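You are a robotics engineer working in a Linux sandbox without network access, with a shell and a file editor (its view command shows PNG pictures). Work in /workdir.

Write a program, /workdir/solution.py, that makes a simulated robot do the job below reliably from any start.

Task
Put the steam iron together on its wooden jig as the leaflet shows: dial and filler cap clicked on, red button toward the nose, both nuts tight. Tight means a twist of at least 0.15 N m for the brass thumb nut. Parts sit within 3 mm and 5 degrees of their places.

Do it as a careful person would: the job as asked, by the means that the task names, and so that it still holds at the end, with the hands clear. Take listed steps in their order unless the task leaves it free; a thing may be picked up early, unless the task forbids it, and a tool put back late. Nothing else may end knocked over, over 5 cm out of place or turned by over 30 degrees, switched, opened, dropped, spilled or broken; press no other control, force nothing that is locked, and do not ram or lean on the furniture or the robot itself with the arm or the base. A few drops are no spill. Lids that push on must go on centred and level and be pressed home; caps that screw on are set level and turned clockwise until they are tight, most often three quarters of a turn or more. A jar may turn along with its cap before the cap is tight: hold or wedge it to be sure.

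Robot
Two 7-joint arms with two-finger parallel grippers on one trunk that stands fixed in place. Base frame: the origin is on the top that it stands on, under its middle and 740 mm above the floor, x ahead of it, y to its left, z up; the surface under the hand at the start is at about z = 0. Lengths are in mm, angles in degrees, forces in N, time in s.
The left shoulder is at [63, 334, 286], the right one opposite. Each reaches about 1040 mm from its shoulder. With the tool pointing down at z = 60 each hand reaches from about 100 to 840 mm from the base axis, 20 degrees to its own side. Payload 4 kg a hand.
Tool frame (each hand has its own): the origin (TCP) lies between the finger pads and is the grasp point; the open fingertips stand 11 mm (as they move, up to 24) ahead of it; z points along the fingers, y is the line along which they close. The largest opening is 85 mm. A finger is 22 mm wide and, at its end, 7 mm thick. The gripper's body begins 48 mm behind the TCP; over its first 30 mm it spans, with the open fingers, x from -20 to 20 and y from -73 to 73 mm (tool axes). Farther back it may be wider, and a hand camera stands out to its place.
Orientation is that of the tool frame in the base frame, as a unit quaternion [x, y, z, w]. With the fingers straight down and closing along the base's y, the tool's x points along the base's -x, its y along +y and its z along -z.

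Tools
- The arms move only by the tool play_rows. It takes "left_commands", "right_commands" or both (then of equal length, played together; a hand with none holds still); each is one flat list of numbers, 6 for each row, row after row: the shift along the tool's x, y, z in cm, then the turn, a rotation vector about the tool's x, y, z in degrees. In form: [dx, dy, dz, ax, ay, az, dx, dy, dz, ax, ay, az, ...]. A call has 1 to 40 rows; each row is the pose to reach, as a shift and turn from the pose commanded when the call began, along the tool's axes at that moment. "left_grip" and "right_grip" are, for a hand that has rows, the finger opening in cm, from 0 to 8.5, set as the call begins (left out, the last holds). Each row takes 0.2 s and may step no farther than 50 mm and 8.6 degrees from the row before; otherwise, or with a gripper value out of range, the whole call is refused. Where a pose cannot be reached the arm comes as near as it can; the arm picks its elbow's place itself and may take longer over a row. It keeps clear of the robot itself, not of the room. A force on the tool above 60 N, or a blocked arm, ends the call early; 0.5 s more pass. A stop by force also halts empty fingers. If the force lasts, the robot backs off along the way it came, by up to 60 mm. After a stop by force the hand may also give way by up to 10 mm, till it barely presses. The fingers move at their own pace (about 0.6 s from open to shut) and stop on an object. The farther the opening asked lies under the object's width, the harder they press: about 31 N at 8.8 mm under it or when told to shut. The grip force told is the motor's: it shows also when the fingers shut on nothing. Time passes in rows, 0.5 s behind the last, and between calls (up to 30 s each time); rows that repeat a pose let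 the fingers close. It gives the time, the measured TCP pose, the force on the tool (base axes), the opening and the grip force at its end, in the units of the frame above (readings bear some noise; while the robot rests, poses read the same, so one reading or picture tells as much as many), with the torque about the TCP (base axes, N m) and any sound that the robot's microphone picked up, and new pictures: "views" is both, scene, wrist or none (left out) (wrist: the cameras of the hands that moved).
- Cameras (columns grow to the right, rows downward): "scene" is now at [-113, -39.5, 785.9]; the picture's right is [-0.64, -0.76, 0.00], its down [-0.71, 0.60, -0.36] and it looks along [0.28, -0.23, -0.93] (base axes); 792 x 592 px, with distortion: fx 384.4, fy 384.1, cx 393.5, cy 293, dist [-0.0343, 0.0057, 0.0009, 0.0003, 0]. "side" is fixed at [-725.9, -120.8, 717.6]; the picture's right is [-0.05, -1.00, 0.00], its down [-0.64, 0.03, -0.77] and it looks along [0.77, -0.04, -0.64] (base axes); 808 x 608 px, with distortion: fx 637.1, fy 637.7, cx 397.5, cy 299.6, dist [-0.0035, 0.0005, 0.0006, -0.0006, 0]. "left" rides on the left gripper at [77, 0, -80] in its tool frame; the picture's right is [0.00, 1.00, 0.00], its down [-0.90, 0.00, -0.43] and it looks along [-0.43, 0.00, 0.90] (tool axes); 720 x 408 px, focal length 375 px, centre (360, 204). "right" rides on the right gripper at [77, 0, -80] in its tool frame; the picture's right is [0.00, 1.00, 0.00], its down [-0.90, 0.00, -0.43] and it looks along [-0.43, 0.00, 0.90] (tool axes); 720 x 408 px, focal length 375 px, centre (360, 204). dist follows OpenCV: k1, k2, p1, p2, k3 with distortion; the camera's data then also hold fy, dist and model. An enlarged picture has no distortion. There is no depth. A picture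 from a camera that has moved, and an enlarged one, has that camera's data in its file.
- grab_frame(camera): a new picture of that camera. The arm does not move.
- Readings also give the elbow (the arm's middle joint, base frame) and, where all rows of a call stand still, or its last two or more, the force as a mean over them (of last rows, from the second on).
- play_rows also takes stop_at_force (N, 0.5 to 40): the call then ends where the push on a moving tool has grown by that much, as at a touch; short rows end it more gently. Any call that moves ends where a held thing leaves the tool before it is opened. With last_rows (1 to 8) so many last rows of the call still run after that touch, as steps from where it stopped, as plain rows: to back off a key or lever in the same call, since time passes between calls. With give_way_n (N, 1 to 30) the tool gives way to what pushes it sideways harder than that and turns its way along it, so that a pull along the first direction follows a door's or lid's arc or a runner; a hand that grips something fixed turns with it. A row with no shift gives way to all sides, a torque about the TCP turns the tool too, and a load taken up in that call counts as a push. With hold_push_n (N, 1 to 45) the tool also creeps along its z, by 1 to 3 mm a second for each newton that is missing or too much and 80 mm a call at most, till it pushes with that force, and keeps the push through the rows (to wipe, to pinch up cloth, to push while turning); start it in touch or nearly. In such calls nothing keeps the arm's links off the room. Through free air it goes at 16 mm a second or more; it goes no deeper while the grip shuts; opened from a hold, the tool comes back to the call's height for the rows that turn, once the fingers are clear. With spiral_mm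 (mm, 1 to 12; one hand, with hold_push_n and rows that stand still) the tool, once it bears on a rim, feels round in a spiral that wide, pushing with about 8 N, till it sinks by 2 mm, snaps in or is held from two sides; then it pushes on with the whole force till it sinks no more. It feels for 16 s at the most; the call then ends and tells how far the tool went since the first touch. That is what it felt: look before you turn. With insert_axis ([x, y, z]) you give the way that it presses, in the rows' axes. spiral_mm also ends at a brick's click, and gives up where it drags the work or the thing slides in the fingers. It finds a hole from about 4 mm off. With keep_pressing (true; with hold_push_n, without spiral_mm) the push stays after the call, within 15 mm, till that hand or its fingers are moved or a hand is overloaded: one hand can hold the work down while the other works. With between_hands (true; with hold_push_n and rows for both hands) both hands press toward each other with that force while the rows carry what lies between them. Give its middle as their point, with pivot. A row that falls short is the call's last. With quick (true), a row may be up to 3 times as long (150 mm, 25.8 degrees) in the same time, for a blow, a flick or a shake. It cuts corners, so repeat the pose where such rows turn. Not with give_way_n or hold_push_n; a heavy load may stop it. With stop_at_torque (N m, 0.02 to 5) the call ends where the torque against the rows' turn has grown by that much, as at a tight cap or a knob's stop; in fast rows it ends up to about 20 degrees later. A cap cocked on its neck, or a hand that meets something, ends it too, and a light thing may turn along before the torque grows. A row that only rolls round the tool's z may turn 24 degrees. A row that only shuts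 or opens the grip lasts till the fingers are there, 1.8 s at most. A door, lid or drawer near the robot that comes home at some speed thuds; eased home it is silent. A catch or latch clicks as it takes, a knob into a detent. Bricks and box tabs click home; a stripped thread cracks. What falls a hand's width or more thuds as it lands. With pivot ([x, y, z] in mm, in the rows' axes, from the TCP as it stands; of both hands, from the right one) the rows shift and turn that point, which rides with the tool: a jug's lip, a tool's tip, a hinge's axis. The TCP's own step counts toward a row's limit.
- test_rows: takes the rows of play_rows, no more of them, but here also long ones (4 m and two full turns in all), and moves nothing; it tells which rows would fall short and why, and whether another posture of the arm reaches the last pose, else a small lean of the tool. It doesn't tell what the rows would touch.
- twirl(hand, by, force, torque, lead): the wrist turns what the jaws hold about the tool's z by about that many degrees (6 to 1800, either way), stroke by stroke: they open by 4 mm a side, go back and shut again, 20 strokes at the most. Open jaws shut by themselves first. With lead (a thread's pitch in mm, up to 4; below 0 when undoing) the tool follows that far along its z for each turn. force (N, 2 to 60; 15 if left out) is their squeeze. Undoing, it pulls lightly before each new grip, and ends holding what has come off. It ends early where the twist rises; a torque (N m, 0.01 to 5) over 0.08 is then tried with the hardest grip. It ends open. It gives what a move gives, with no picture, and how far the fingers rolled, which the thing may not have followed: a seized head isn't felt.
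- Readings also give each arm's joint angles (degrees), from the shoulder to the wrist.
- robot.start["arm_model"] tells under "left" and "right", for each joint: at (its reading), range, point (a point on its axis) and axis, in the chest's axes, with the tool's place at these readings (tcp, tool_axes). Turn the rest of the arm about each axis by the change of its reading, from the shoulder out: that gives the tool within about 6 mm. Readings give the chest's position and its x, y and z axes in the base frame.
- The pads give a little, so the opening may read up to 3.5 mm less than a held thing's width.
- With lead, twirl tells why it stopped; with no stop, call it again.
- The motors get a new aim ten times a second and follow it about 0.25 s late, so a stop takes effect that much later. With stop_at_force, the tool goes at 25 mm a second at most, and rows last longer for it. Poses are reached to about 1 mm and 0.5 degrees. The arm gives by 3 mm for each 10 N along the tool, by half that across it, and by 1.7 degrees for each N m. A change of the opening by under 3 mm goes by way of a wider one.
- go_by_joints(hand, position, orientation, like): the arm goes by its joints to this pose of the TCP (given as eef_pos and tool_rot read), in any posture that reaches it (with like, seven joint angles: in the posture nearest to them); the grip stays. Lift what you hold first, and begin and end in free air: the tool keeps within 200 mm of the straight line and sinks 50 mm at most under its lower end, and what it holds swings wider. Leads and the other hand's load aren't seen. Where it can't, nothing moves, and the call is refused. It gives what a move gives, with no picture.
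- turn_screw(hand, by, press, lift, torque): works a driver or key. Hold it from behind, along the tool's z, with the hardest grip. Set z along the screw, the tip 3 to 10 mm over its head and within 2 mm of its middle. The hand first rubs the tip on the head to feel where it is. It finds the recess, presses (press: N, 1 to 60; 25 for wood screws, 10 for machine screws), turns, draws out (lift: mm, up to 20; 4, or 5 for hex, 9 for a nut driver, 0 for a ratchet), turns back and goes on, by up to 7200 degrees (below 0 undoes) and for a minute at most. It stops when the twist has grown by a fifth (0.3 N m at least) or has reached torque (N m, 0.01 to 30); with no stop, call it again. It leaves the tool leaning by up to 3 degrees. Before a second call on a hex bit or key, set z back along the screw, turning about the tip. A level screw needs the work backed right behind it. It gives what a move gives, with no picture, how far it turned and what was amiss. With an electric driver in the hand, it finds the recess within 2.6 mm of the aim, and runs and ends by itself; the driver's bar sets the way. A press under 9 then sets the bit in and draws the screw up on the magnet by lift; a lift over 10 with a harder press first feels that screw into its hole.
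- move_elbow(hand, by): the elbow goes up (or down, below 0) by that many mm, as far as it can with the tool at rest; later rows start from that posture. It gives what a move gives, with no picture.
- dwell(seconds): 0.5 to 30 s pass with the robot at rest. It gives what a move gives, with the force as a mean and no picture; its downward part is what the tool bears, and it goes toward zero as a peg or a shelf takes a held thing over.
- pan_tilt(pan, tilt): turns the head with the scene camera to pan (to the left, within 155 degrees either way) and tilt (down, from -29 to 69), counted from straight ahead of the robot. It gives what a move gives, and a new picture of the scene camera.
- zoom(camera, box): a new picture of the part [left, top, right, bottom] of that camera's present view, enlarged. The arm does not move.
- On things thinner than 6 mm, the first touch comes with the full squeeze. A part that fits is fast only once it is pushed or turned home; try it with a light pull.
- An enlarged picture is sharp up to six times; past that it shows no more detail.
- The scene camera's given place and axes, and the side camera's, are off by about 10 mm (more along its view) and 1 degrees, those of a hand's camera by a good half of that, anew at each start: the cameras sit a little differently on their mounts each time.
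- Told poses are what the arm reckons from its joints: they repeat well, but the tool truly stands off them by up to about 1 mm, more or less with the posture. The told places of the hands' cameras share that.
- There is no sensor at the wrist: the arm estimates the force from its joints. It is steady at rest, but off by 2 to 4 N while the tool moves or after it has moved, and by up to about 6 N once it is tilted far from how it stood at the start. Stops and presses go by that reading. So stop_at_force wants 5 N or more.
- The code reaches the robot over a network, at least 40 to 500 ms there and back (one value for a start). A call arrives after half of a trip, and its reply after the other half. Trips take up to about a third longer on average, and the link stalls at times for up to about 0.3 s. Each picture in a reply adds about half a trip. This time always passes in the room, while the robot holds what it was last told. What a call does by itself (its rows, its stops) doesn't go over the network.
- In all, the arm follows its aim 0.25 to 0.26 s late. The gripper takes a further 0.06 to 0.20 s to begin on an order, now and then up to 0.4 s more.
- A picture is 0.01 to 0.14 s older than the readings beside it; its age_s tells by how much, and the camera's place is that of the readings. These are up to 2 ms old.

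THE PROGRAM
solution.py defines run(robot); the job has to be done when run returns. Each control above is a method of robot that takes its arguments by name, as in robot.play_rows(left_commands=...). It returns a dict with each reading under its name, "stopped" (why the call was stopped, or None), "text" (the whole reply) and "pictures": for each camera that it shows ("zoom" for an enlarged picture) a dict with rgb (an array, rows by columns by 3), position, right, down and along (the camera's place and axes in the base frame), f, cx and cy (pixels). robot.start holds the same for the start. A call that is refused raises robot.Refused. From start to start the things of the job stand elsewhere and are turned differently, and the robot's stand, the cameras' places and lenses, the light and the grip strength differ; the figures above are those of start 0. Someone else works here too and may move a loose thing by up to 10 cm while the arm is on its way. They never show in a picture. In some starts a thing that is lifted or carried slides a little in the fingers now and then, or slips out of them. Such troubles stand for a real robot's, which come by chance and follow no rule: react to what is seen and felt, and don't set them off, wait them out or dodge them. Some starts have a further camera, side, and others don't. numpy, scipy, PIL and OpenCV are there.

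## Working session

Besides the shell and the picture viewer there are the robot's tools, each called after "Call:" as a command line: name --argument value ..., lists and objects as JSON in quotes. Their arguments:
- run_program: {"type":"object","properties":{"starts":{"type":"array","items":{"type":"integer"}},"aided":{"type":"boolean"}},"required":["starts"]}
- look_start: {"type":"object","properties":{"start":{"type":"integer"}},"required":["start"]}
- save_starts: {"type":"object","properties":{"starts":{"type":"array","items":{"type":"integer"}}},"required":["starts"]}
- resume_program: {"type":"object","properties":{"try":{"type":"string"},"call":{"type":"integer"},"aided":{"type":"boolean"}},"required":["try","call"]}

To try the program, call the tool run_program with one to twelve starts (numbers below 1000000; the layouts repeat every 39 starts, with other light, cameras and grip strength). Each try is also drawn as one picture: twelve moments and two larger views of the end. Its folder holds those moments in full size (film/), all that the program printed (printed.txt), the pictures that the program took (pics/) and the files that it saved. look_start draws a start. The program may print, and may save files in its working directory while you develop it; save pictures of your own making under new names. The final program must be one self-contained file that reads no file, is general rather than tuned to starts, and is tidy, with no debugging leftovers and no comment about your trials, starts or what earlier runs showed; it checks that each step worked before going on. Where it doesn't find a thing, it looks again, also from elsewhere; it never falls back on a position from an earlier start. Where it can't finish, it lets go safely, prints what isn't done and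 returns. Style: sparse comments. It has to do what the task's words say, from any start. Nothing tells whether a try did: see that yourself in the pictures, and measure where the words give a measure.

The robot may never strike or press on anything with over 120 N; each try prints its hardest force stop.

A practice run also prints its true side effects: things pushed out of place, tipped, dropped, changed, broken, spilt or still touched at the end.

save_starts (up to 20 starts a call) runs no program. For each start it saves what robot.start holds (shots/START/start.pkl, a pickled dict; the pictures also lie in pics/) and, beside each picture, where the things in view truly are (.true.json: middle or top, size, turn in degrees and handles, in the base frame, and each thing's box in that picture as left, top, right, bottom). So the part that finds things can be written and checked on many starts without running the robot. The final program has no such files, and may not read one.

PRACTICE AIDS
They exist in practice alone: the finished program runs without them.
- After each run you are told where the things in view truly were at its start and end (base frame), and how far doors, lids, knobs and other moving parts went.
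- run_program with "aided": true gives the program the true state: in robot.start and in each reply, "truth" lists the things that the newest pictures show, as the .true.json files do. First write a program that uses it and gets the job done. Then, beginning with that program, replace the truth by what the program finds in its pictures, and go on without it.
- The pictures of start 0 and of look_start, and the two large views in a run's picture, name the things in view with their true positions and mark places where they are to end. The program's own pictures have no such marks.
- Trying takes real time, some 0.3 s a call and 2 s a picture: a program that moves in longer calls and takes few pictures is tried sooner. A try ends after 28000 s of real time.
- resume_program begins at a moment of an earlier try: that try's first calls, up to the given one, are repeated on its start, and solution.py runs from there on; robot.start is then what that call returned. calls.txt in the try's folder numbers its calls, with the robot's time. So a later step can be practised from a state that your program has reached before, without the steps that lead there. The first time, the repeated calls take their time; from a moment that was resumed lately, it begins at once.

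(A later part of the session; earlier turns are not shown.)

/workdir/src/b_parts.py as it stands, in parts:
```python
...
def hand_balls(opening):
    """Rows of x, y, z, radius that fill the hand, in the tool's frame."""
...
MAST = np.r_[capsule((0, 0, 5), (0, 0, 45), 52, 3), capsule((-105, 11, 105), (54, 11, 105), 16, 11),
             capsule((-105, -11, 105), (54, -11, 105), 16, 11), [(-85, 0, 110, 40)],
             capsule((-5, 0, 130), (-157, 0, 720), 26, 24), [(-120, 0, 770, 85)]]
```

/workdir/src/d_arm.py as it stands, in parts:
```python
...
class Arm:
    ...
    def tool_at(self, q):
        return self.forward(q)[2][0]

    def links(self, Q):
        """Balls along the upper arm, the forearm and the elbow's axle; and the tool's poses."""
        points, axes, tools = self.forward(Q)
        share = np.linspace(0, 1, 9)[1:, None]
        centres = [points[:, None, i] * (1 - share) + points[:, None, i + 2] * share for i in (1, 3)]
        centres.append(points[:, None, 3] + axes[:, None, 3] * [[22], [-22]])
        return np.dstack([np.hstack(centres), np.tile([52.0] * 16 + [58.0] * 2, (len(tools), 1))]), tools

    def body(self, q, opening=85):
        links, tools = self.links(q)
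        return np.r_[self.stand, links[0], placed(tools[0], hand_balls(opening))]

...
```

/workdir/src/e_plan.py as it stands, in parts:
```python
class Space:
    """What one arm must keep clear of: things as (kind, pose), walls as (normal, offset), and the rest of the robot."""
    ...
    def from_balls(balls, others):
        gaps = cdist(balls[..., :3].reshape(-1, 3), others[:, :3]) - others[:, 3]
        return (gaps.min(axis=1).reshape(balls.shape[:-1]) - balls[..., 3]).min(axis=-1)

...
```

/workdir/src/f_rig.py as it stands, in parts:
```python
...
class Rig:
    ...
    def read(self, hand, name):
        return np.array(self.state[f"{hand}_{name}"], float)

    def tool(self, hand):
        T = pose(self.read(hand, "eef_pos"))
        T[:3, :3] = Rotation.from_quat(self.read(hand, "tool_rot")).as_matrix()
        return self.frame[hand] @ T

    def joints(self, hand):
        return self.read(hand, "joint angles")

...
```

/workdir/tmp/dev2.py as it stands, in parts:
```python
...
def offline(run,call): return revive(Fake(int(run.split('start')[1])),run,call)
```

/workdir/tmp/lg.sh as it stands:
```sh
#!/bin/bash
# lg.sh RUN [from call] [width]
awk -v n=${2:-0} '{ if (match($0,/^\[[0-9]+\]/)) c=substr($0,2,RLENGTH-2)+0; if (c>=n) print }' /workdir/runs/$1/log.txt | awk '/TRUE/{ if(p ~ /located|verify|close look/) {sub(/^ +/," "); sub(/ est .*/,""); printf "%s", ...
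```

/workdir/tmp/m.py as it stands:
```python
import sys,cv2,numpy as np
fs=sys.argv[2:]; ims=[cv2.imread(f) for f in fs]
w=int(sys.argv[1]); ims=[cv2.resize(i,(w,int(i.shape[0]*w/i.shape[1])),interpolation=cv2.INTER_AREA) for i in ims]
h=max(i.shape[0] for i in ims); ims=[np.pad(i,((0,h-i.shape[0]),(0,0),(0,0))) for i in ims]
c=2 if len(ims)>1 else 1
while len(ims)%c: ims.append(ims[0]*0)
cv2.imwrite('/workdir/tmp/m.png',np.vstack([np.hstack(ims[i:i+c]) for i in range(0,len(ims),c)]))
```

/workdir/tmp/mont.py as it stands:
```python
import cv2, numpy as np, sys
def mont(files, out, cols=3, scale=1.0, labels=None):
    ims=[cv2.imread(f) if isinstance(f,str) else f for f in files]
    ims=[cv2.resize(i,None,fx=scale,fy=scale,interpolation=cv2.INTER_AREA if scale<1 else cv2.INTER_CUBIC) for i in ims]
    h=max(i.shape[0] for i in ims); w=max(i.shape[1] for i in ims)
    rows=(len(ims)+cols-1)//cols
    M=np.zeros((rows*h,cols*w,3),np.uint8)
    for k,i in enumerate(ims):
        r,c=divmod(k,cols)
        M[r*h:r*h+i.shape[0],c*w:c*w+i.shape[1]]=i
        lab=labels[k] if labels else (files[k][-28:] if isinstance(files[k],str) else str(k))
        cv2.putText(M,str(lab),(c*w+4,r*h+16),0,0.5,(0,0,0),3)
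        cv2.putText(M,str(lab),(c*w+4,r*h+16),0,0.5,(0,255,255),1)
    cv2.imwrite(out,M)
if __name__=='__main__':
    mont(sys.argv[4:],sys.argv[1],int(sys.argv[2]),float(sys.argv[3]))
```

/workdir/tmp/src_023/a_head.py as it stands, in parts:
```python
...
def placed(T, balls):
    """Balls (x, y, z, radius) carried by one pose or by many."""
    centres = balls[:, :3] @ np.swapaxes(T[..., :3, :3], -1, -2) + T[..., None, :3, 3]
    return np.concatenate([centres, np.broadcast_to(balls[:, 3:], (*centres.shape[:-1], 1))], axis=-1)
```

```bash
cd /workdir && cat src/i_job.py
```

```text
# ---------------------------------------------------------------- the job

# Heights over the seat: where a part is lined up, and the stages of its way down. Stages marked True pass a tight
# spot: the tips of the studs, the step under their threads, or the top of a post.
DESCENTS = {"plate": (14, [(0, False)]), "shield": (26, [(10, False)]),
            "tank": (118, [(112.5, False), (106, True), (95.5, False), (90, True), (68, False), (38, False), (7, False),
                           (0, False)]),
            "handle": (90, [(84.5, False), (78, True), (67.5, False), (62, True), (38, False), (7, False), (0, False)]),
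            "dial": (18, [(1, False)]), "cap": (16, [(2, False)]), "nut": (38, [(21, False), (7, False)])}
PITCH, TWISTS, OVERHEAD = 0.8, (0.25, 0.18), 75


class Job:
    def __init__(self, robot):
        self.rig = Rig(robot)
        self.bench = Bench(self.rig)
        self.hand, self.held, self.done = None, None, []

    # ---- the part in the hand; held.T is its pose from the hand's camera

    def in_tool(self):
        return self.rig.eye[self.hand] @ self.held.T

    def load(self):
        return load_balls(self.held.kind, self.in_tool())

    def gripping(self):
        return self.held is not None and self.rig.opening(self.hand) > 7

    def check_hold(self, lying=False):
        """Measures where the part is in the fingers. Returns the sights, with the part masked."""
        rig, held, shape = self.rig, self.held, SHAPES[self.held.kind]
        sights = [rig.look(self.hand)]
        if not self.gripping():
            raise Trouble(f"the {held.kind} has left the fingers")
        if held.kind in ROUND:
            around = HULLS[held.kind].points * 1.3
            sights.append(rig.magnify(sights[0], apply(sights[0].T @ held.T, np.r_[around, around - 35 * EZ])))
        camera, seen = MOUNT @ rig.lens[self.hand], held.T
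        resting = lambda x: seen @ nudge(x), [3, 3, 0.15, 0.05, 0.05, 0.01 if held.kind in ROUND else 3]
        sliding = lambda x: inv(camera) @ nudge(x) @ camera @ seen, [3, 0.1, 3, 0.05, 3, 0.05]
        loose = sliding if held.kind in ROUND else (sliding[0], [3, 0.7, 3, 0.7, 3, 1])
        starts = [(*resting, (x, y, 0, 0, 0, 0)) for x in (0, -5, 5) for y in (0, -3, 3) if lying]
        starts += [(*sliding, np.zeros(6))] * (held.kind != "shield")
        starts += [(*loose, (x, 0, z, 0, tilt, 0))
                   for tilt in (0, -7, 7, -15, 15, -23, 23, -32, 32) for x in (0, -7, 7) for z in (0, 6)]
        best = (0.0, seen)
        for k, (place, spread, start) in enumerate(starts):
            if lying and k == 9 and best[0] > 0.6:
                break
            x, share, count, _ = fit([(sight, shape, place) for sight in sights], start, spread, (4, 2.5, 1.5, 1, 0.7))
            best = max(best, (share * (count > 20) - 0.002 * k, place(x)), key=lambda result: result[0])
            if best[0] > 0.85 * held.trust:
                break
        log("  held", held.kind, round(best[0], 2), count, (inv(seen) @ best[1])[:3, 3], turn_of(inv(seen) @ best[1]), "tries", k); truth(held.kind, sights[0].T @ best[1]); snap("held", sights[-1], [(shape, best[1])], 2)  #dbg
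        if best[0] < 0.42:
            raise Trouble(f"the {held.kind} does not sit in the fingers as it should")
        held.T, held.trust = best[1], best[0] if lying else held.trust
        for sight in sights:
            sight.mask_shape(shape, held.T @ np.diag([1.02, 1.04, 1.02, 1]))
        return sights

    # ---- on the table

    def approach(self, planner):
        """Brings an open hand close over the part, which may have been moved meanwhile. Returns the plan that holds."""
        rig, bench, kind, looks, misses = self.rig, self.bench, planner.kind, 0, 0
        for _ in range(14):
            bench.search(kind)
            planner.inertia = 0.01 * (1 + min(looks, 4)) ** 1.5
            plan = planner.best()
            hand, thing = plan.hand, plan.thing
            log("plan", kind, plan.purpose, hand, round(plan.cost, 1), plan.posture.round(), plan.shift)  #dbg
            if abs(rig.opening(hand) - plan.opening) > 3:
                rig.grip(hand, plan.opening)
            if not looks or not rig.arms[hand].alike(rig.joints(hand), plan.posture):
                bench.travel(hand, plan.posture)
                self.hand, thing.trust, looks = hand, 0.2, looks + 1
                rig.rest()
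                bench.note(rig.look(hand))
                continue
            goal = thing.T @ plan.grip
            rig.go(hand, shifted(goal, planner.sizes.retreat * way_out(goal)))
            rig.go(hand, shifted(goal, (115 if kind == "plate" else 50) * way_out(goal)), stop_at_force=12)
            sight = rig.look(hand)
            sight.covers = [(SHAPES[t.kind], inv(sight.T) @ t.T) for t in bench.stack()]
            T, share = fit_freely([sight], kind, thing.T, (3, 2, 1.5, 1), 1)[:2] if thing.askew else sight.close_up(kind, thing.T)
            log("  close look", (inv(thing.T) @ T)[:2, 3], round(share, 2)); truth(kind, T); snap("close", sight, [(SHAPES[kind], inv(sight.T) @ T)], 2)  #dbg
            there = share > (0.5 if thing.askew else 0.75 if kind in ROUND else 0.65)
            if there and not (kind == "cap" and sight.shows_other_end(T)):
                thing.T = T
                bench.tones.setdefault(kind, sight.tones_of(kind, T))
                planner.inertia = 0.01
                return plan
            rig.go(hand, shifted(goal, planner.sizes.retreat * way_out(goal)))
            if there:
                thing.T = T @ OVERTURN
                continue
            bench.loose.remove(thing)
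            misses += 1
            if thing.askew or misses % 2 == 0 and kind in bench.tones:
                bench.locate(kind, thing.T[:2, 3])
            else:
                bench.note(rig.look(hand))
        raise Trouble(f"the {kind} could not be approached")

    def grasp(self, plan):
        rig, hand, thing = self.rig, plan.hand, plan.thing
        goal = thing.T @ plan.grip
        rig.go(hand, shifted(goal, (108 if thing.kind == "plate" else 32) * way_out(goal)), 1.2, stop_at_force=12)
        thing.trust = 0.2
        if rig.advance(hand, goal, 4) > 3:
            raise Trouble(f"the fingers met something on their way to the {thing.kind}")
        rig.grip(hand, 0)
        rig.rest()
        width, rough = rig.opening(hand), plan.purpose in ("tow", "rescue")
        if not (8 < width < plan.opening - 2 if rough else abs(width - GRIPS[thing.kind].width) < 4):
            raise Trouble(f"the fingers did not shut on the {thing.kind} as they should")

    def lift(self, plan):
        rig, hand, thing = self.rig, plan.hand, plan.thing
        start = rig.tool(hand)
        self.held = Thing(thing.kind, inv(start @ rig.eye[hand]) @ thing.T, 0.9)
        try:
            self.check_hold(lying=True)
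        except Trouble:
            self.held = None
            raise
        self.bench.loose.remove(thing)
        rig.move(hand, raised(start, 35), 8)
        rig.go(hand, shifted(start, GRIPS[thing.kind].retreat * way_out(start)), pace=15)
        self.check_hold()

    def rescue(self, plan):
        """Lifts a part that lies askew straight up, gently, since it may hang on the studs."""
        rig, hand, thing = self.rig, plan.hand, plan.thing
        self.held = Thing(thing.kind, inv(plan.grip @ rig.eye[hand]), 0.9)
        self.bench.loose.remove(thing)
        foot = apply(thing.T, HULLS[thing.kind].points)[:, 2].min()
        rig.wriggle(hand, raised(rig.tool(hand), np.clip(JIG_TOP + STUD_TOP + 15 - foot, 50, 160)), 1)
        with suppress(Trouble):
            self.check_hold()

    def tow(self, plan):
        rig, hand, thing = self.rig, plan.hand, plan.thing
        before = rig.tool(hand)
        rig.advance(hand, shifted(before, plan.shift + 1.5 * EZ), 5, 15)
        thing.T = shifted(thing.T, (rig.tool(hand) - before)[:3, 3] * [1, 1, 0])
        self.leave(plan.opening, GRIPS[thing.kind].retreat * way_out(before))
        self.bench.note(rig.look(hand))

    def lay_down(self, planner):
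        rig, hand, kind = self.rig, self.hand, self.held.kind
        place, posture = planner.resting_place(hand, self.in_tool())
        log("lay down", place[:2, 3], round(yaw_of(place)))  #dbg
        self.bench.travel(hand, posture, self.load())
        rig.rest()
        with suppress(Trouble):
            self.check_hold()
        if not self.gripping():
            raise Trouble(f"the {kind} has left the fingers")
        goal = place @ inv(self.in_tool())
        rig.advance(hand, raised(goal, 30), 5, 12)
        rig.advance(hand, raised(goal, -1.5), 2)
        self.bench.loose.append(Thing(kind, place if lean_of(place) > 60 else levelled(place), 0.3))
        self.leave(GRIPS[kind].opening, -45 * goal[:3, 2])
        rig.go(hand, shifted(goal, GRIPS[kind].retreat * way_out(goal)), pace=15)

    def leave(self, opening, shift):
        self.rig.grip(self.hand, opening)
        self.held = None
        self.rig.go(self.hand, shifted(self.rig.tool(self.hand), shift), pace=15)

    # ---- on the jig

    def look_past(self):
        """Moves the part to either side for views of what it is to go onto."""
        rig, hand, kind = self.rig, self.hand, self.held.kind
        here = rig.tool(hand)
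        across = self.bench.jig[:3, 1] * (32 + 1.4 * SHAPES[kind].points[:, 1].max())
        tools = np.array([shifted(here, across), shifted(here, -across)])
        Q, ok = rig.arms[hand].reach(np.tile(rig.joints(hand), (2, 1)), tools)
        free = ok & (self.bench.space(hand, now=True).room(Q, rig.opening(hand), self.load(), True) > 8)
        sights = []
        for tool in tools[free] if free.any() else [here]:
            rig.go(hand, tool, pace=15)
            sights += self.check_hold()
        self.bench.inspect(sights)
        rig.go(hand, here, pace=15)

    def tool_for(self, name, turn, height):
        """The tool's pose that has the part level, `height` over its seat."""
        return raised(self.bench.seat(name) @ turn, height) @ inv(self.in_tool())

    def line_up(self, name, turn, height):
        rig, hand = self.rig, self.hand
        for attempt in range(4):
            goal = self.tool_for(name, turn, height)
            distance, angle = apart(goal, rig.tool(hand))
            log("  line up", round(distance, 2), round(angle, 2))  #dbg
            if attempt and distance < 0.9 and angle < 0.6:
                break
            if distance > 30:
                rig.go(hand, raised(goal, (rig.tool(hand) - goal)[2, 3]), pace=12)
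            rig.go(hand, goal, 0.9, pace=5, stop_at_force=12)
            sights = self.check_hold()
            if self.held.kind in ROUND:
                self.bench.inspect(sights)

    def lower(self, name, turn, height, radius):
        """Takes the part one stage down. If it hangs or tips instead, returns the height at which it does."""
        rig, hand, before = self.rig, self.hand, self.held.T
        if radius:
            rig.wriggle(hand, self.tool_for(name, turn, height), radius)
        else:
            goal = self.tool_for(name, turn, height or -3)
            rig.advance(hand, goal, 1 + apart(goal, rig.tool(hand))[0] / 12)
        part = inv(self.bench.seat(name)) @ self.check_hold()[0].T @ self.held.T
        log("  stage", height, radius, part[:3, 3], turn_of(part), rig.read(hand, "force"))  #dbg
        top = part[2, 3] + np.radians(lean_of(part)) * (12 if self.held.kind in ROUND else 62)
        tipped = self.held.kind not in ROUND and apart(before, self.held.T)[1] > 1
        return top if top > height + (1.3 if tipped else 2.1 if radius else 3) else None

    def insert(self, name, turn):
        """Lowers the part stage by stage. Where it hangs, it is levelled and tried again in wider circles."""
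        rig, hand = self.rig, self.hand
        hover, stages = DESCENTS[self.held.kind]
        self.line_up(name, turn, hover)
        stages, radius, misses = list(stages), 1.3, 0
        while stages and misses < 5 and radius < 2.5:
            height, tight = stages[0]
            hung = self.lower(name, turn, height, radius * tight)
            if hung is None:
                stages, radius = stages[1:], 1.3
                continue
            stages = stages if tight else [(max(height, hung - 4), True)] + stages
            radius, misses = radius + 0.5 * tight, misses + 1
            rig.move(hand, self.tool_for(name, turn, hung + 3), 1)
            self.check_hold()
        if stages:
            rig.wriggle(hand, self.tool_for(name, turn, hover + 6), 1)
            self.check_hold()
        return not stages

    def install(self, planner):
        rig, bench, hand, name, kind = self.rig, self.bench, self.hand, planner.name, planner.kind
        cost, _, Q = planner.over_seat(hand, planner.turns @ inv(self.in_tool()))
        k = (cost + np.abs(Q - rig.joints(hand)).max(axis=1) / 100).argmin()
        if np.isinf(cost[k]):
            raise Trouble(f"the {kind} cannot be put on as it is held")
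        bench.travel(hand, Q[k], self.load())
        over = rig.tool(hand)
        for _ in range(2):
            if kind not in ROUND:
                rig.go(hand, raised(rig.tool(hand), (over - rig.tool(hand))[2, 3]), pace=12)
                self.look_past()
            keep(self, "insert")  #dbg
            if self.insert(name, planner.turns[k]):
                break
        else:
            raise Trouble(f"the {kind} does not go onto its seat")
        if kind in CLICKING:
            rig.move(hand, raised(rig.tool(hand), -13), 0.6, stop_at_force=13)
        bench.mounted[name] = inv(bench.jig) @ raised(bench.seat(name), 6 * (kind == "nut"))
        self.leave(GRIPS[kind].width + 14, (over - rig.tool(hand))[2, 3] * EZ)
        self.verify(name)

    def verify(self, name):
        """A part counts as loose again if it is not seen to sit where it belongs, from here or from other sides."""
        bench, kind, expected = self.bench, kind_of(name), self.bench.mounted[name]
        place = (bench.jig @ expected)[:3, 3]
        for sight in chain([self.rig.look(self.hand)], islice(bench.tour(self.hand, place, (270, 330), (0, 25)), 2)):
            bench.mounted[name] = expected
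            share = bench.inspect([sight], name)
            T = bench.jig @ bench.mounted[name]
            off = inv(bench.seat(name)) @ T; log("verify", name, round(share, 2), off[:3, 3], round(lean_of(off), 2), round(yaw_of(off), 2)); truth(kind, T)  #dbg
            if share > 0.6 and bench.sits(name, T):
                return bench.set_down(name, T)
        del bench.mounted[name]
        bench.lose(kind, place[:2])
        raise Trouble(f"the {name} does not sit right")

    def mount(self, name):
        bench, planner = self.bench, Planner(self.bench, name)
        for _ in range(7):
            bench.search(planner.kind)
            for thing in bench.loose:
                if thing.kind == planner.kind and bench.sits(name, thing.T):
                    bench.loose.remove(thing)
                    return bench.set_down(name, thing.T)
            plan = self.approach(planner)
            self.grasp(plan)
            {"tow": self.tow, "rescue": self.rescue}.get(plan.purpose, self.lift)(plan)
            if plan.purpose == "seat":
                return self.install(planner)
            if self.held is not None:
                self.lay_down(planner)
        raise Trouble(f"the {name} could not be brought within reach")

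    def stand_over(self, name, height, opening, pitches=(0,)):
        """Brings a hand over a mounted part. Returns its pose with the fingertips `height` over the part's foot."""
        rig, bench, options = self.rig, self.bench, []
        foot = (bench.jig @ bench.mounted[name])[:3, 3]
        turns = np.array(list(product(range(-180, 180, 15), pitches)))
        tools = np.array([downward(foot + height * EZ, *turn) for turn in turns]) @ pose((0, 0, -fingertip(opening)))
        for hand in bench.hands():
            cost, _, Q = bench.space(hand).postures(raised(tools, 7), (OVERHEAD - 7) * EZ, opening + 14)
            cost += np.abs(Q - rig.joints(hand)).max(axis=1) / 60 + np.abs(Q[:, 6]) / 200 + np.abs(turns[:, 1]) / 4
            options.append((cost.min(), hand, cost.argmin(), Q))
        for cost, hand, k, Q in sorted(options, key=lambda option: option[0]):
            if np.isfinite(cost) and bench.leads_to(hand, Q[k]):
                bench.travel(hand, Q[k])
                self.hand = hand
                rig.rest()
                bench.inspect([rig.look(hand)])
                return shifted(tools[k], (bench.jig @ bench.mounted[name])[:3, 3] - foot)
        raise Trouble(f"no hand gets at the {name}")

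    def click(self, name):
        """Each part snaps as it takes and pops as it comes off; what has not snapped is pressed with shut fingers."""
        rig = self.rig
        names = CLICKING[:CLICKING.index(name) + 1]
        for pressed in names[::-1]:
            if rig.sounds.count("snap") - rig.sounds.count("pop") < len(names):
                top = self.stand_over(pressed, 16, 0, (0, 10, -10, 20, -20))
                rig.grip(self.hand, 0)
                rig.go(self.hand, raised(top, 10), 1.0, stop_at_force=12)
                rig.move(self.hand, raised(top, -15), 1, stop_at_force=24)
                rig.go(self.hand, raised(top, OVERHEAD), pace=15)
        if rig.sounds.count("snap") - rig.sounds.count("pop") < len(names):
            raise Trouble(f"the {name} has not clicked on")

    def tighten(self, name):
        rig, bench, sizes = self.rig, self.bench, GRIPS["nut"]
        start = self.stand_over(name, 3.5, sizes.width)
        hand, travel = self.hand, (inv(bench.seat(name)) @ bench.jig @ bench.mounted[name])[2, 3]
        rig.grip(hand, sizes.width + 14)
        rig.go(hand, raised(start, 20), 1.0, pace=12)
        if rig.advance(hand, start, 3) > 3:
            raise Trouble(f"the fingers met something on their way to the {name}")
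        rolled, stops = 0.0, 0
        while stops < 2 and rolled < 4500:
            # Fingers that slip on a seated nut creep up it, so the last strokes come in short runs.
            by, force = (180, 60) if stops or rolled > 2000 else (720, 15)
            twist = float(np.interp(rolled, (2600, 3400), TWISTS))
            reply = rig.call("twirl", hand=hand, by=by, force=force, torque=twist, lead=PITCH)
            rolled += max(reply["fingers rolled"], 30)
            stops += bool(re.search("twist|too hard", reply["stopped"] or ""))
            log("  twirl", rolled, reply["stopped"], (rig.tool(hand) - start)[:3, 3]); truth("nut", start, True)  #dbg
            if rig.opening(hand) < sizes.width + 5:
                rig.grip(hand, sizes.width + 12)
            sunk = min(PITCH * rolled / 360, max(travel - 1.5, 0))
            rig.move(hand, raised(rig.tool(hand), (start - rig.tool(hand))[2, 3] - sunk))
        self.leave(sizes.width + 14, OVERHEAD * EZ)
        bench.mounted[name] = raised(bench.mounted[name], -min(PITCH * rolled / 360, travel))
        self.verify(name)
        if stops < 2 or (inv(bench.seat(name)) @ bench.jig @ bench.mounted[name])[2, 3] > 2.7:
            raise Trouble(f"the {name} is not tight")

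    # ---- the whole

    def step(self, name):
        keep(self, "step " + name)  #dbg
        if name not in self.bench.mounted:
            self.mount(name)
        if name in CLICKING:
            self.click(name)
        if kind_of(name) == "nut":
            self.tighten(name)
        self.done.append(name)

    def recover(self):
        """Lays down what is held and draws the hand back."""
        rig, hand = self.rig, self.hand
        if hand is None:
            return
        if self.gripping():
            with suppress(Trouble):
                rig.move(hand, raised(rig.tool(hand), max(175 - (rig.tool(hand) @ self.in_tool())[2, 3], 0)), 6)
                name = next(name for name in SEATS if name not in self.bench.mounted)
                return self.lay_down(Planner(self.bench, name))
        if self.gripping():
            rig.advance(hand, raised(rig.tool(hand), -(rig.tool(hand) @ self.in_tool())[2, 3] - 5), 4)
        if self.held is not None:
            self.bench.lose(self.held.kind, (rig.tool(hand) @ self.in_tool())[:2, 3])
        self.held = None
        with suppress(Trouble):
            if rig.read(hand, "finger_force") > 5:
                rig.grip(hand, rig.opening(hand) + 16)
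            tool = rig.tool(hand)
            rig.move(hand, shifted(tool, np.clip(230 - tool[2, 3], 0, 170) * way_out(tool)), 15)

    def persist(self, action, *arguments):
        for _ in range(5):
            try:
                return action(*arguments)
            except Trouble as trouble:
                print(f"Setback: {trouble}.")
                self.recover()
        raise Trouble("too many setbacks")

    def run(self):
        with suppress(Trouble):
            self.persist(self.bench.survey)
            for name in SEATS:
                self.persist(self.step, name)
        for hand in HANDS:
            with suppress(Trouble):
                self.bench.park(hand)
        left = [name for name in SEATS if name not in self.done]
        print("Not done: " + ", ".join(left) + "." if left else "The iron is put together.")


def run(robot):
    Job(robot).run()
```

```bash
cd /workdir && tmp/lg.sh 024_start70 0 200 | tail -50; echo; cat runs/024_start70/printed.txt | tail -20
```

```text
[23] calibrated left 5 [ -9.19   7.75 -10.99   0.     0.42   0.28] [611.88 -40.05] -0.08 0.9 [0.21 0.34 0.08 0.05 0.03 0.03 0.04 0.03 0.03]
[41] calibrated right 5 [ 1.05 -0.47 17.59 -0.3  -0.72  0.06] [610.25 -39.07] 0.0 0.92 [0.22 0.31 0.07 0.05 0.03 0.02 0.04 0.03 0.03]
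[45] head [-7.53 -3.48 -0.1 ] [-0.2  -0.57  0.03] 0.97
[56] plan plate seat left 1.0 
[62] plan plate seat left 0.6 
[65]   close look [0.17 0.18] 0.85 TRUE [280.0, -187.0] 164.0 0 [0.0, 134.0]
[87] verify plate 0.8 [-0.1  -0.18  1.37] 0.21 0.08 TRUE [610.0, -41.0] 0.0 0 [12.0, 146.0]
[87] plan shield lay right 19.3 
[96] plan shield lay right 18.2 
[99]   close look [ 0.55 -0.13] 0.97 TRUE [942.0, -182.0] 55.0 0 [0.0, 18.0]
[108] lay down [217.77  -4.23] 150
[118] plan shield seat right 0.8 
[121] plan shield seat right 0.2 
[124]   close look [0.21 0.37] 0.98 TRUE [215.0, -4.0] 150.0 0 [0.0, 18.0]
[152] verify shield 0.85 [ 0.67  0.37 -0.15] 0.88 -0.13 TRUE [611.0, -40.0] 0.0 0 [18.0, 36.0]
[152] plan tank seat right 1.1 
[157] plan tank seat right 0.7 
[160]   close look [13.17 11.52] 0.1 TRUE [257.0, 316.0] 54.0 0 [0.0, 37.0]
[162] plan tank seat right 1.1 
Setback: the right arm falls short.
[167] plan tank seat right 1.5 
[169] hop refused right [ 63.8  50.4 -11.6  36.9  27.6  96.1 -22.9] [ 73.07  55.89   0.01  44.14  -0.01  79.98 -21.36] [-11.5 -25.1   1.3 105.1   0.7 100.  139.5]
Setback: the right arm falls short.
[176] plan tank seat right 1.0 
[177] hop refused right [ 48.8  41.8  -7.4  26.   17.8 112.3 -19.2] [ 73.07  55.89   0.01  44.14  -0.01  79.98 -21.36] [-11.5 -25.1   1.2 105.1   0.7 100.  139.4]
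Setback: the right arm falls short.
[185] plan tank seat right 0.9 
[186] hop refused right [ 64.   29.1 -15.3  40.7   9.6 110.3 -25. ] [ 73.07  55.89   0.01  44.14  -0.01  79.98 -21.36] [-11.5 -25.1   1.3 105.1   0.7 100.  139.4]
Setback: the right arm falls short.
[194] plan tank seat right 1.6 
[196] hop refused right [ 50.8  48.3  14.9  28.4  20.7 112.4 -14.8] [ 73.07  55.89   0.01  44.14  -0.01  79.98 -21.36] [-11.5 -25.1   1.3 105.1   0.7 100.  139.4]
Setback: the right arm falls short.
Not done: tank, dial, cap, handle, nut 1, nut 2.

Setback: the right arm falls short. Setback: the right arm falls short. Setback: the right arm falls short. Setback: the right arm falls short. Setback: the right arm falls short. Not done: tank, dial, cap, handle, nut 1, nut 2. 385s
```

```bash
cd /workdir && cat dev/hooks.py dev/main.py; cat tmp/dev2.py
```

```text
import pickle, time
np.set_printoptions(precision=2, suppress=True, linewidth=190)
NAMES={'sole plate':'plate','cream heat shield':'shield','green water tank':'tank','grey handle':'handle','black heat dial':'dial','yellow filler cap':'cap','brass thumb nut':'nut','leaflet':'leaflet'}
DBG={'n':0,'truth':[],'verbose':0}
def log(*a): print(f"[{DBG['n']}]",*a)
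import re
def short(t):
    t=str(t)
    t=re.sub(r"(left|right) joints allow a turn about the tool's z of: \[.*?\]",'',t)
    t=t.replace('the force on the tool changed by as much as was asked','FORCE').replace("the commanded pose now lies on the row's line, as far along as the tool got",'').replace(' (right hand)','').replace(' (left hand)','').replace('stopped in row','row')
    return t[:420]
def trace(rig,name,a,r):
    DBG['n']+=1
    if DBG['n']>DBG.get('max',1000): raise RuntimeError('too many calls')
    if 'truth' in r: DBG['truth']=r['truth']
    ex=[l for l in r['text'].split('\n') if l.strip() and not l.startswith(('left_','right_','chest','head','clock','truth'))]
    h=a.get('hand') or ('left' if 'left_commands' in a else 'right' if 'right_commands' in a else None)
    if name=='go_by_joints':
        d=np.abs(rig.joints(h)-a['like']).max()
        if d>6: log('  posture off',h,rig.joints(h)-a['like'])
        ex=ex[1:]
    if not h and any('hear' in l for l in ex): log(' >',name,short(' / '.join(l for l in ex if 'hear' in l)))
    if h and (r['stopped'] or DBG['verbose'] and name!='go_by_joints' or any('sound' in l or 'hear' in l for l in ex)):
        log(' >',name,{k:v for k,v in a.items() if 'commands' not in k and k not in('position','like','orientation')},'t',r.get('clock'),rig.read(h,'eef_pos'),'F',rig.read(h,'force'),'w',rig.opening(h),rig.read(h,'finger_force'),'|',short(r['stopped']),'|',short(' / '.join(ex)))
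def truth(kind,T,top=False):
    c=[t for t in DBG['truth'] if NAMES.get(t['name'])==kind]
    if c:
        t=min(c,key=lambda t:norm(T[:2,3]-t['centre'][:2])); print('      TRUE',t['centre'][:2],t['yaw'],t['tilt'],t.get('foot_top_z'),'est',T[:3,3],round(yaw_of(T),1),round(lean_of(T),1))
def report(b,s):
    log('note',s.camera,' '.join(f'{t.kind[:2]}({t.T[0,3]:.0f},{t.T[1,3]:.0f}'+('' if t.kind in ROUND else f',{yaw_of(t.T):.0f}')+f'|{t.trust:.2f})' for t in sorted(b.loose,key=lambda t:t.kind)),'MISSING '+' '.join(b.missing()) if b.missing() else '')
def snap(name,sight,items,s=1):
    img=cv2.resize(sight.rgb[...,::-1],None,fx=s,fy=s,interpolation=cv2.INTER_CUBIC)
    for (shape,T),col in zip(items,[(255,0,255),(0,255,0),(0,0,255),(255,255,0),(255,0,0),(0,255,255)]*3):
        i=shape.seen_from(inv(T)[:3,3]); P=apply(T,shape.points[i]); ok=sight.in_sight(P)
        for u in (sight.pixels(P[ok])+.5)*s-.5: cv2.circle(img,(int(u[0]*16),int(u[1]*16)),12,col,-1,cv2.LINE_AA,4)
    cv2.imwrite(f"d{DBG['n']:03d}_{name}.jpg",img,[1,88])
    pickle.dump(dict(f=sight.f,centre=sight.centre,T=sight.T,mask=cv2.imencode('.png',(sight.depth>0).astype(np.uint8))[1],items=[(next(k for k in SHAPES if SHAPES[k] is s),T) for s,T in items]),open(f"d{DBG['n']:03d}_{name}.pkl",'wb'))

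def keep(job,tag):
    r,b=job.rig,job.bench; th=lambda t:None if t is None else (t.kind,t.T,t.trust)
    d=dict(rig={k:getattr(r,k) for k in('lens','frame','eye','blue','calibrated','sounds')},model={k:r.robot.start[k] for k in('arm_model','chest position') if k in r.robot.start},
       bench={k:getattr(b,k) for k in('jig','mounted','area','walls','floor','doubt','first_bodies','tones','lost','astray')},table=b.table[::7],loose=[th(t) for t in b.loose],held=th(job.held),hand=job.hand,done=job.done,state={k:v for k,v in r.state.items() if k.startswith(HANDS)})
    pickle.dump(d,open(f"k{DBG['n']}.pkl",'wb')); log('KEEP',tag)
def revive(robot,run,call):
    d=pickle.load(open(f'/workdir/runs/{run}/k{call}.pkl','rb')); DBG['n']=call
    for k,v in d['model'].items(): robot.start.setdefault(k,v)
    robot.start.update(d.get('state',{})); robot.start.update({k:v for k,v in robot.dwell(seconds=0.5).items() if k not in('pictures',)})
    j=Job(robot); j.rig.__dict__.update(d['rig']); j.bench.__dict__.update(d['bench']); j.bench.table=d['table']
    j.bench.loose=[Thing(*t) for t in d['loose']]; j.held=d['held'] and Thing(*d['held']); j.hand=d['hand']; j.done=d['done']
    return j
def dump(b,name,kind,place,sights):
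    pickle.dump(dict(kind=kind,place=place,tones=b.tones.get(kind),truth=[t for t in DBG['truth'] if NAMES.get(t['name'])==kind],loose=[(t.kind,t.T) for t in b.loose],jig=b.jig,mounted=b.mounted,
        sights=[dict(jpg=cv2.imencode('.png',s.rgb)[1],T=s.T,f=s.f,centre=s.centre,blue=s.blue,depth=cv2.imencode('.png',s.depth.astype(np.uint16))[1]) for s in sights]),open(f"L{DBG['n']:04d}_{kind}.pkl",'wb'))

def run(robot):
    import io,sys,traceback,time
    out=sys.stdout; sys.stdout=f=open('log.txt','w',buffering=1); t0=time.time()
    j=Job(robot)
    try: j.run()
    except Exception: traceback.print_exc(file=f)
    sys.stdout=out; L=open('log.txt').read().split('\n')
    print(' '.join(l[:110] for l in L if l.startswith(('Setback','Not done','The iron')) or 'Error' in l)[-500:],f'{time.time()-t0:.0f}s')
import pickle,sys,json,os,glob,time
sys.path.insert(0,'/workdir/tmp')
from mont import mont
for f in sorted(glob.glob("/workdir/src/*.py"))+["/workdir/dev/hooks.py"]: exec(compile(open(f).read(),f,'exec'))
np.set_printoptions(precision=2,suppress=True,linewidth=170)
def draw(view,shape,T,img=None,col=(255,0,255),s=1):
    if img is None: img=cv2.resize(view.rgb[...,::-1],None,fx=s,fy=s,interpolation=cv2.INTER_CUBIC)
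    i=shape.seen_from(inv(T)[:3,3]); P=apply(T,shape.points[i]); ok=view.in_sight(P)
    for u in (view.pixels(P[ok])+.5)*s-.5: cv2.circle(img,(int(u[0]*16),int(u[1]*16)),12,col,-1,cv2.LINE_AA,4)
    return img
def truths(i):
    T={}
    for f in glob.glob(f'/workdir/shots/{i}/pics/*.true.json'):
        for t in json.load(open(f))['things']: T[(t['name'],tuple(t['centre']))]=t
    return list(T.values())
def start(i): return pickle.load(open(f'/workdir/shots/{i}/start.pkl','rb'))
def load(base):
    base=base.replace('.png','')
    c=json.load(open(base+'.json')); c={k:(np.array(v) if isinstance(v,list) else v) for k,v in c.items()}
    c['rgb']=cv2.imread(base+'.png')[...,::-1]; return c
NAMES={'sole plate':'plate','cream heat shield':'shield','green water tank':'tank','grey handle':'handle','black heat dial':'dial','yellow filler cap':'cap','brass thumb nut':'nut','leaflet':'leaflet'}
def layout(i):
    s=start(i); tr=truths(i)
    arms={h:Arm(s['arm_model'][h],np.array(s['chest position'])) for h in HANDS}
    things=[(NAMES[t['name']],flat(*t['centre'][:2],0,t['yaw'])) for t in tr]
    return s,arms,things
def room(i):
    J,_=pickle.load(open('/workdir/tmp/jigs.pkl','rb'))[i]
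    s,arms,things=layout(i)
    walls=[]
    for n,d in ((-J[:3,1],480),(-J[:3,0],690)):
        off=n@J[:3,3]-d+30
        off=min(off,min(n@a.shoulder for a in arms.values())-75)
        walls.append((n,off))
    return s,arms,things,J,walls
def wsight(png,opening=85,lens=np.eye(4),blue=None):
    s=Sight(load(png) if isinstance(png,str) else png,blue); s.camera='left'; s.T=s.told@lens
    s.mask_shape(fingers(opening),inv(MOUNT@lens)); s.balance(); return s
def fit6(s,shape,T0,reaches=(12,8,5,3,2,1.5),spread=[10,10,10,3,3,3]):
    st=inv(s.T)@T0
    x,sh,n,se=fit([(s,shape,lambda x:st@pose(x[:3],x[3:]))],np.zeros(6),spread,reaches)
    return st@pose(x[:3],x[3:]),sh,n,se
def pic(run,call):
    calls=[int(l.split()[0]) for l in open(f'/workdir/runs/{run}/calls.txt') if l.split()[-1] in('grab_frame','zoom','pan_tilt')]
    fs=sorted((f for f in glob.glob(f'/workdir/runs/{run}/pics/*.png') if not os.path.basename(f).startswith('000')),key=lambda f:int(os.path.basename(f).split('_')[0]))
    return fs[calls.index(call)]
def bundle(build,p0,items,prior=1.0,reaches=(1.5,1,.8,.6,.6)):
    """items: [sight,T from camera]; refines shape parameters and poses"""
    p=np.array(p0,float); counts=build(p,None).counts; n=len(p)
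    for reach in reaches:
        sh=build(p,counts); ds=[build(p+1e-3*e,counts) for e in np.eye(n)]
        rows=[];R=[];W=[];L=[]
        for k,(s,T) in enumerate(items):
            px=np.clip(reach*s.f/np.median(apply(T,sh.points)[:,2]),2,45)
            i,nr,uv,w=s.edges(sh,T,px)
            res=lambda S,T:((s.pixels(apply(T,S.points[i]))-uv)*nr).sum(1)
            r=res(sh,T); J=np.zeros((len(r),n+6*len(items)))
            for j in range(n): J[:,j]=(res(ds[j],T)-r)/1e-3
            for j in range(6): J[:,n+6*k+j]=(res(sh,T@nudge(1e-3*np.eye(6)[j]))-r)/1e-3
            rows.append(J);R.append(r);W.append(w);L.append(np.full(len(r),px))
        J,r,w0,L=map(np.concatenate,(rows,R,W,L)); mv=np.zeros(J.shape[1])
        P=np.r_[np.broadcast_to(prior,n)**-2.,np.tile([.1,.1,.1,4,1,.1],len(items))]
        for width in(1.2,.9,.7,.6,.6):
            w=w0*np.maximum(0,1-((r+J@mv)/(width*L))**2)**2
            H=J.T@(J*w[:,None])+np.diag(P); mv=-np.linalg.solve(H,J.T@(w*r)+P*np.r_[p-p0,np.zeros(6*len(items))])
        p=p+mv[:n]
        for k,it in enumerate(items): it[1]=it[1]@nudge(mv[n+6*k:n+6*k+6])
    print('rms',np.sqrt((w*(r+J@mv)**2).sum()/w.sum()),'se',np.sqrt(np.diag(inv(H)))[:n])
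    return p,build(p,None)
def snapped(run,call,name):
    d=pickle.load(open(f'/workdir/runs/{run}/d{call:03d}_{name}.pkl','rb'))
    if name=='insp0':
        k=call
        while True:
            k-=1
            try:
                f=pic(run,k); break
            except ValueError: pass
    else: f=pic(run,call)
    s=Sight(load(f)); s.T=d['T']; s.camera='left'
    s.depth=np.where(cv2.imdecode(d['mask'],0)>0,FAR,0).astype(np.float32)
    assert abs(s.f-d['f'])<1
    return s,d['items']
class Fake:
    class Refused(Exception): pass
    def __init__(s,i): s.start=start(i%39)
    def dwell(s,**k): return {}
def offline(run,call): return revive(Fake(int(run.split('start')[1])),run,call)
```

```bash
cd /workdir && awk '{ if (match($0,/^\[[0-9]+\]/)) c=substr($0,2,RLENGTH-2)+0; if (c>=152 && c<=178) print }' runs/024_start70/log.txt | cut -c1-330; sed -n 150,172p runs/024_start70/calls.txt; ls runs/024_start70/*.pkl | grep k; ls runs/024_start70 runs/024_start70/film | head -80
```

```text
[152]   inspect 0.89 777 [-0.21 -0.19  0.29 -0.07 -0.11  0.03] pl[ 0.   -0.53  0.05] sh[ 0.67 -0.17 -0.14 -0.24 -0.85 -0.09]
[152] verify shield 0.85 [ 0.67  0.37 -0.15] 0.88 -0.13
      TRUE [611.0, -40.0] 0.0 0 [18.0, 36.0] est [612.64 -40.38  19.22] -0.2 0.7
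[152] KEEP step tank
[152] plan tank seat right 1.1 [67. 51. -0. 55.  0. 74. -9.] None
[157] note right ca(659,-195|0.65) di(546,109|0.64) ha(745,51,-65|0.58) le(668,289,-6|0.59) nu(451,118|0.85) nu(420,37|0.75) ta(317,264,58|0.70) 
[157] plan tank seat right 0.7 [67. 51. -0. 55.  0. 74. -9.] None
[160]   close look [13.17 11.52] 0.1
      TRUE [257.0, 316.0] 54.0 0 [0.0, 37.0] est [314.46 281.65   0.  ] 58.3 0.0
[162] note right ca(659,-195|0.64) di(546,109|0.63) ha(745,51,-65|0.57) le(668,289,-6|0.58) nu(452,118|0.84) nu(421,37|0.78) ta(263,315,52|0.46) 
[162] plan tank seat right 1.1 [ 73.  56.   0.  44.  -0.  80. -21.] None
Setback: the right arm falls short.
[167] KEEP step tank
[167] plan tank seat right 1.5 [ 73.  56.   0.  44.  -0.  80. -21.] None
[169] hop refused right [ 63.8  50.4 -11.6  36.9  27.6  96.1 -22.9] [ 73.07  55.89   0.01  44.14  -0.01  79.98 -21.36] [-11.5 -25.1   1.3 105.1   0.7 100.  139.5]
Setback: the right arm falls short.
[176] KEEP step tank
[176] plan tank seat right 1.0 [ 73.  56.   0.  44.  -0.  80. -21.] None
[177] hop refused right [ 48.8  41.8  -7.4  26.   17.8 112.3 -19.2] [ 73.07  55.89   0.01  44.14  -0.01  79.98 -21.36] [-11.5 -25.1   1.2 105.1   0.7 100.  139.4]
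Setback: the right arm falls short.
150 314.3 s play_rows
151 317.4 s play_rows
152 317.7 s grab_frame
153 320.2 s play_rows
154 322.0 s go_by_joints
155 324.8 s go_by_joints
156 326.2 s dwell
157 326.5 s grab_frame
158 328.8 s play_rows
159 333.0 s play_rows
160 333.3 s grab_frame
161 335.7 s play_rows
162 336.1 s grab_frame
163 338.4 s play_rows
164 339.5 s play_rows
165 340.5 s play_rows
166 341.6 s play_rows
167 346.1 s play_rows
168 351.6 s go_by_joints
169 354.1 s go_by_joints
170 356.2 s play_rows
171 358.0 s play_rows
172 359.0 s play_rows
runs/024_start70/d065_close.pkl
runs/024_start70/d070_held.pkl
runs/024_start70/d073_held.pkl
runs/024_start70/d077_held.pkl
runs/024_start70/d077_insp0.pkl
runs/024_start70/d081_held.pkl
runs/024_start70/d084_held.pkl
runs/024_start70/d087_insp0.pkl
runs/024_start70/d099_close.pkl
runs/024_start70/d105_held.pkl
runs/024_start70/d108_held.pkl
runs/024_start70/d113_held.pkl
runs/024_start70/d124_close.pkl
runs/024_start70/d129_held.pkl
runs/024_start70/d132_held.pkl
runs/024_start70/d137_held.pkl
runs/024_start70/d139_held.pkl
runs/024_start70/d139_insp0.pkl
runs/024_start70/d139_insp1.pkl
runs/024_start70/d144_held.pkl
runs/024_start70/d147_held.pkl
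runs/024_start70/d149_held.pkl
runs/024_start70/d152_insp0.pkl
runs/024_start70/d160_close.pkl
runs/024_start70/k140.pkl
runs/024_start70/k152.pkl
runs/024_start70/k167.pkl
runs/024_start70/k176.pkl
runs/024_start70/k185.pkl
runs/024_start70/k194.pkl
runs/024_start70/k56.pkl
runs/024_start70/k78.pkl
runs/024_start70/k87.pkl
runs/024_start70:
calls.txt
d065_close.jpg
d065_close.pkl
d070_held.jpg
d070_held.pkl
d073_held.jpg
d073_held.pkl
d077_held.jpg
d077_held.pkl
d077_insp0.jpg
d077_insp0.pkl
d081_held.jpg
d081_held.pkl
d084_held.jpg
d084_held.pkl
d087_insp0.jpg
d087_insp0.pkl
d099_close.jpg
d099_close.pkl
d105_held.jpg
d105_held.pkl
d108_held.jpg
d108_held.pkl
d113_held.jpg
d113_held.pkl
d124_close.jpg
d124_close.pkl
d129_held.jpg
d129_held.pkl
d132_held.jpg
d132_held.pkl
d137_held.jpg
d137_held.pkl
d139_held.jpg
d139_held.pkl
d139_insp0.jpg
d139_insp0.pkl
d139_insp1.jpg
d139_insp1.pkl
d144_held.jpg
d144_held.pkl
d147_held.jpg
d147_held.pkl
d149_held.jpg
d149_held.pkl
d152_insp0.jpg
d152_insp0.pkl
d160_close.jpg
d160_close.pkl
film
film.png
k140.pkl
k152.pkl
k167.pkl
k176.pkl
k185.pkl
k194.pkl
k56.pkl
k78.pkl
k87.pkl
log.txt
pics
printed.txt
solution.py

runs/024_start70/film:
00_0s.png
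01_14s.png
02_37s.png
03_64s.png
04_90s.png
05_106s.png
06_135s.png
07_174s.png
08_218s.png
09_276s.png
10_346s.png
11_430s.png
```

```bash
cd /workdir && cat > tmp/q1.py <<'E'
exec(open('/workdir/tmp/dev2.py').read())
j=offline('024_start70',167); r,b=j.rig,j.bench
print(r.joints('left'),r.joints('right'),r.tool('left')[:3,3],r.tool('right')[:3,3])
A=r.arms['right']; L=r.arms['left']
ql=np.array([-11.5,-25.1,1.3,105.1,0.7,100.,139.5])
print('left tool',L.tool_at(ql)[:3,3], L.shoulder, A.shoulder)
for q in ([67,51,0,55,0,74,-9],[73.07,55.89,0,44.14,0,79.98,-21.36],[63.8,50.4,-11.6,36.9,27.6,96.1,-22.9],[48.8,41.8,-7.4,26.,17.8,112.3,-19.2],[64.,29.1,-15.3,40.7,9.6,110.3,-25.],[50.8,48.3,14.9,28.4,20.7,112.4,-14.8],r.joints('right')):
    q=np.array(q,float); links,tools=A.links(q); hb=placed(tools[0],hand_balls(80))
    f=lambda a,b:Space.from_balls(a[None],b)[0]
    lb=L.body(ql)
    print(q,tools[0,:3,3],'links-mast',f(links[0],MAST).round(),'links-left',f(links[0],lb).round(),'hand-left',f(hb,lb).round(),'hand-stand',f(hb,L.stand).round(),'hand-mast',f(hb,MAST).round())
E
python tmp/q1.py; python tmp/m.py 1400 runs/024_start70/film/10_346s.png runs/024_start70/film/11_430s.png
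```

```text
[-11.6 -25.1   1.2 105.1   0.7 100.  139.5] [ 54.8  62.6 -68.4  38.1  56.7  99.4 -36.1] [186.82 361.74 412.37] [276.84 276.25 230.04]
left tool [187.28 362.42 411.93] [ 59.9 330.1 285.7] [  59.9 -329.9  285.7]
[67. 51.  0. 55.  0. 74. -9.] [304.68 249.89 154.41] links-mast 189.0 links-left 39.0 hand-left 44.0 hand-stand 134.0 hand-mast 305.0
[ 73.07  55.89   0.    44.14   0.    79.98 -21.36] [250.36 299.95 157.46] links-mast 160.0 links-left -35.0 hand-left -27.0 hand-stand 76.0 hand-mast 309.0
[ 63.8  50.4 -11.6  36.9  27.6  96.1 -22.9] [392.64 208.41 280.7 ] links-mast 201.0 links-left 58.0 hand-left 65.0 hand-stand 209.0 hand-mast 386.0
[ 48.8  41.8  -7.4  26.   17.8 112.3 -19.2] [468.41  71.41 416.77] links-mast 247.0 links-left 239.0 hand-left 251.0 hand-stand 376.0 hand-mast 431.0
[ 64.   29.1 -15.3  40.7   9.6 110.3 -25. ] [234.74 135.67 457.78] links-mast 169.0 links-left 131.0 hand-left 83.0 hand-stand 205.0 hand-mast 242.0
[ 50.8  48.3  14.9  28.4  20.7 112.4 -14.8] [544.83 -22.65 375.43] links-mast 238.0 links-left 264.0 hand-left 295.0 hand-stand 464.0 hand-mast 506.0
[ 54.8  62.6 -68.4  38.1  56.7  99.4 -36.1] [275.59 276.27 230.89] links-mast 220.0 links-left 19.0 hand-left 4.0 hand-stand 92.0 hand-mast 338.0
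```

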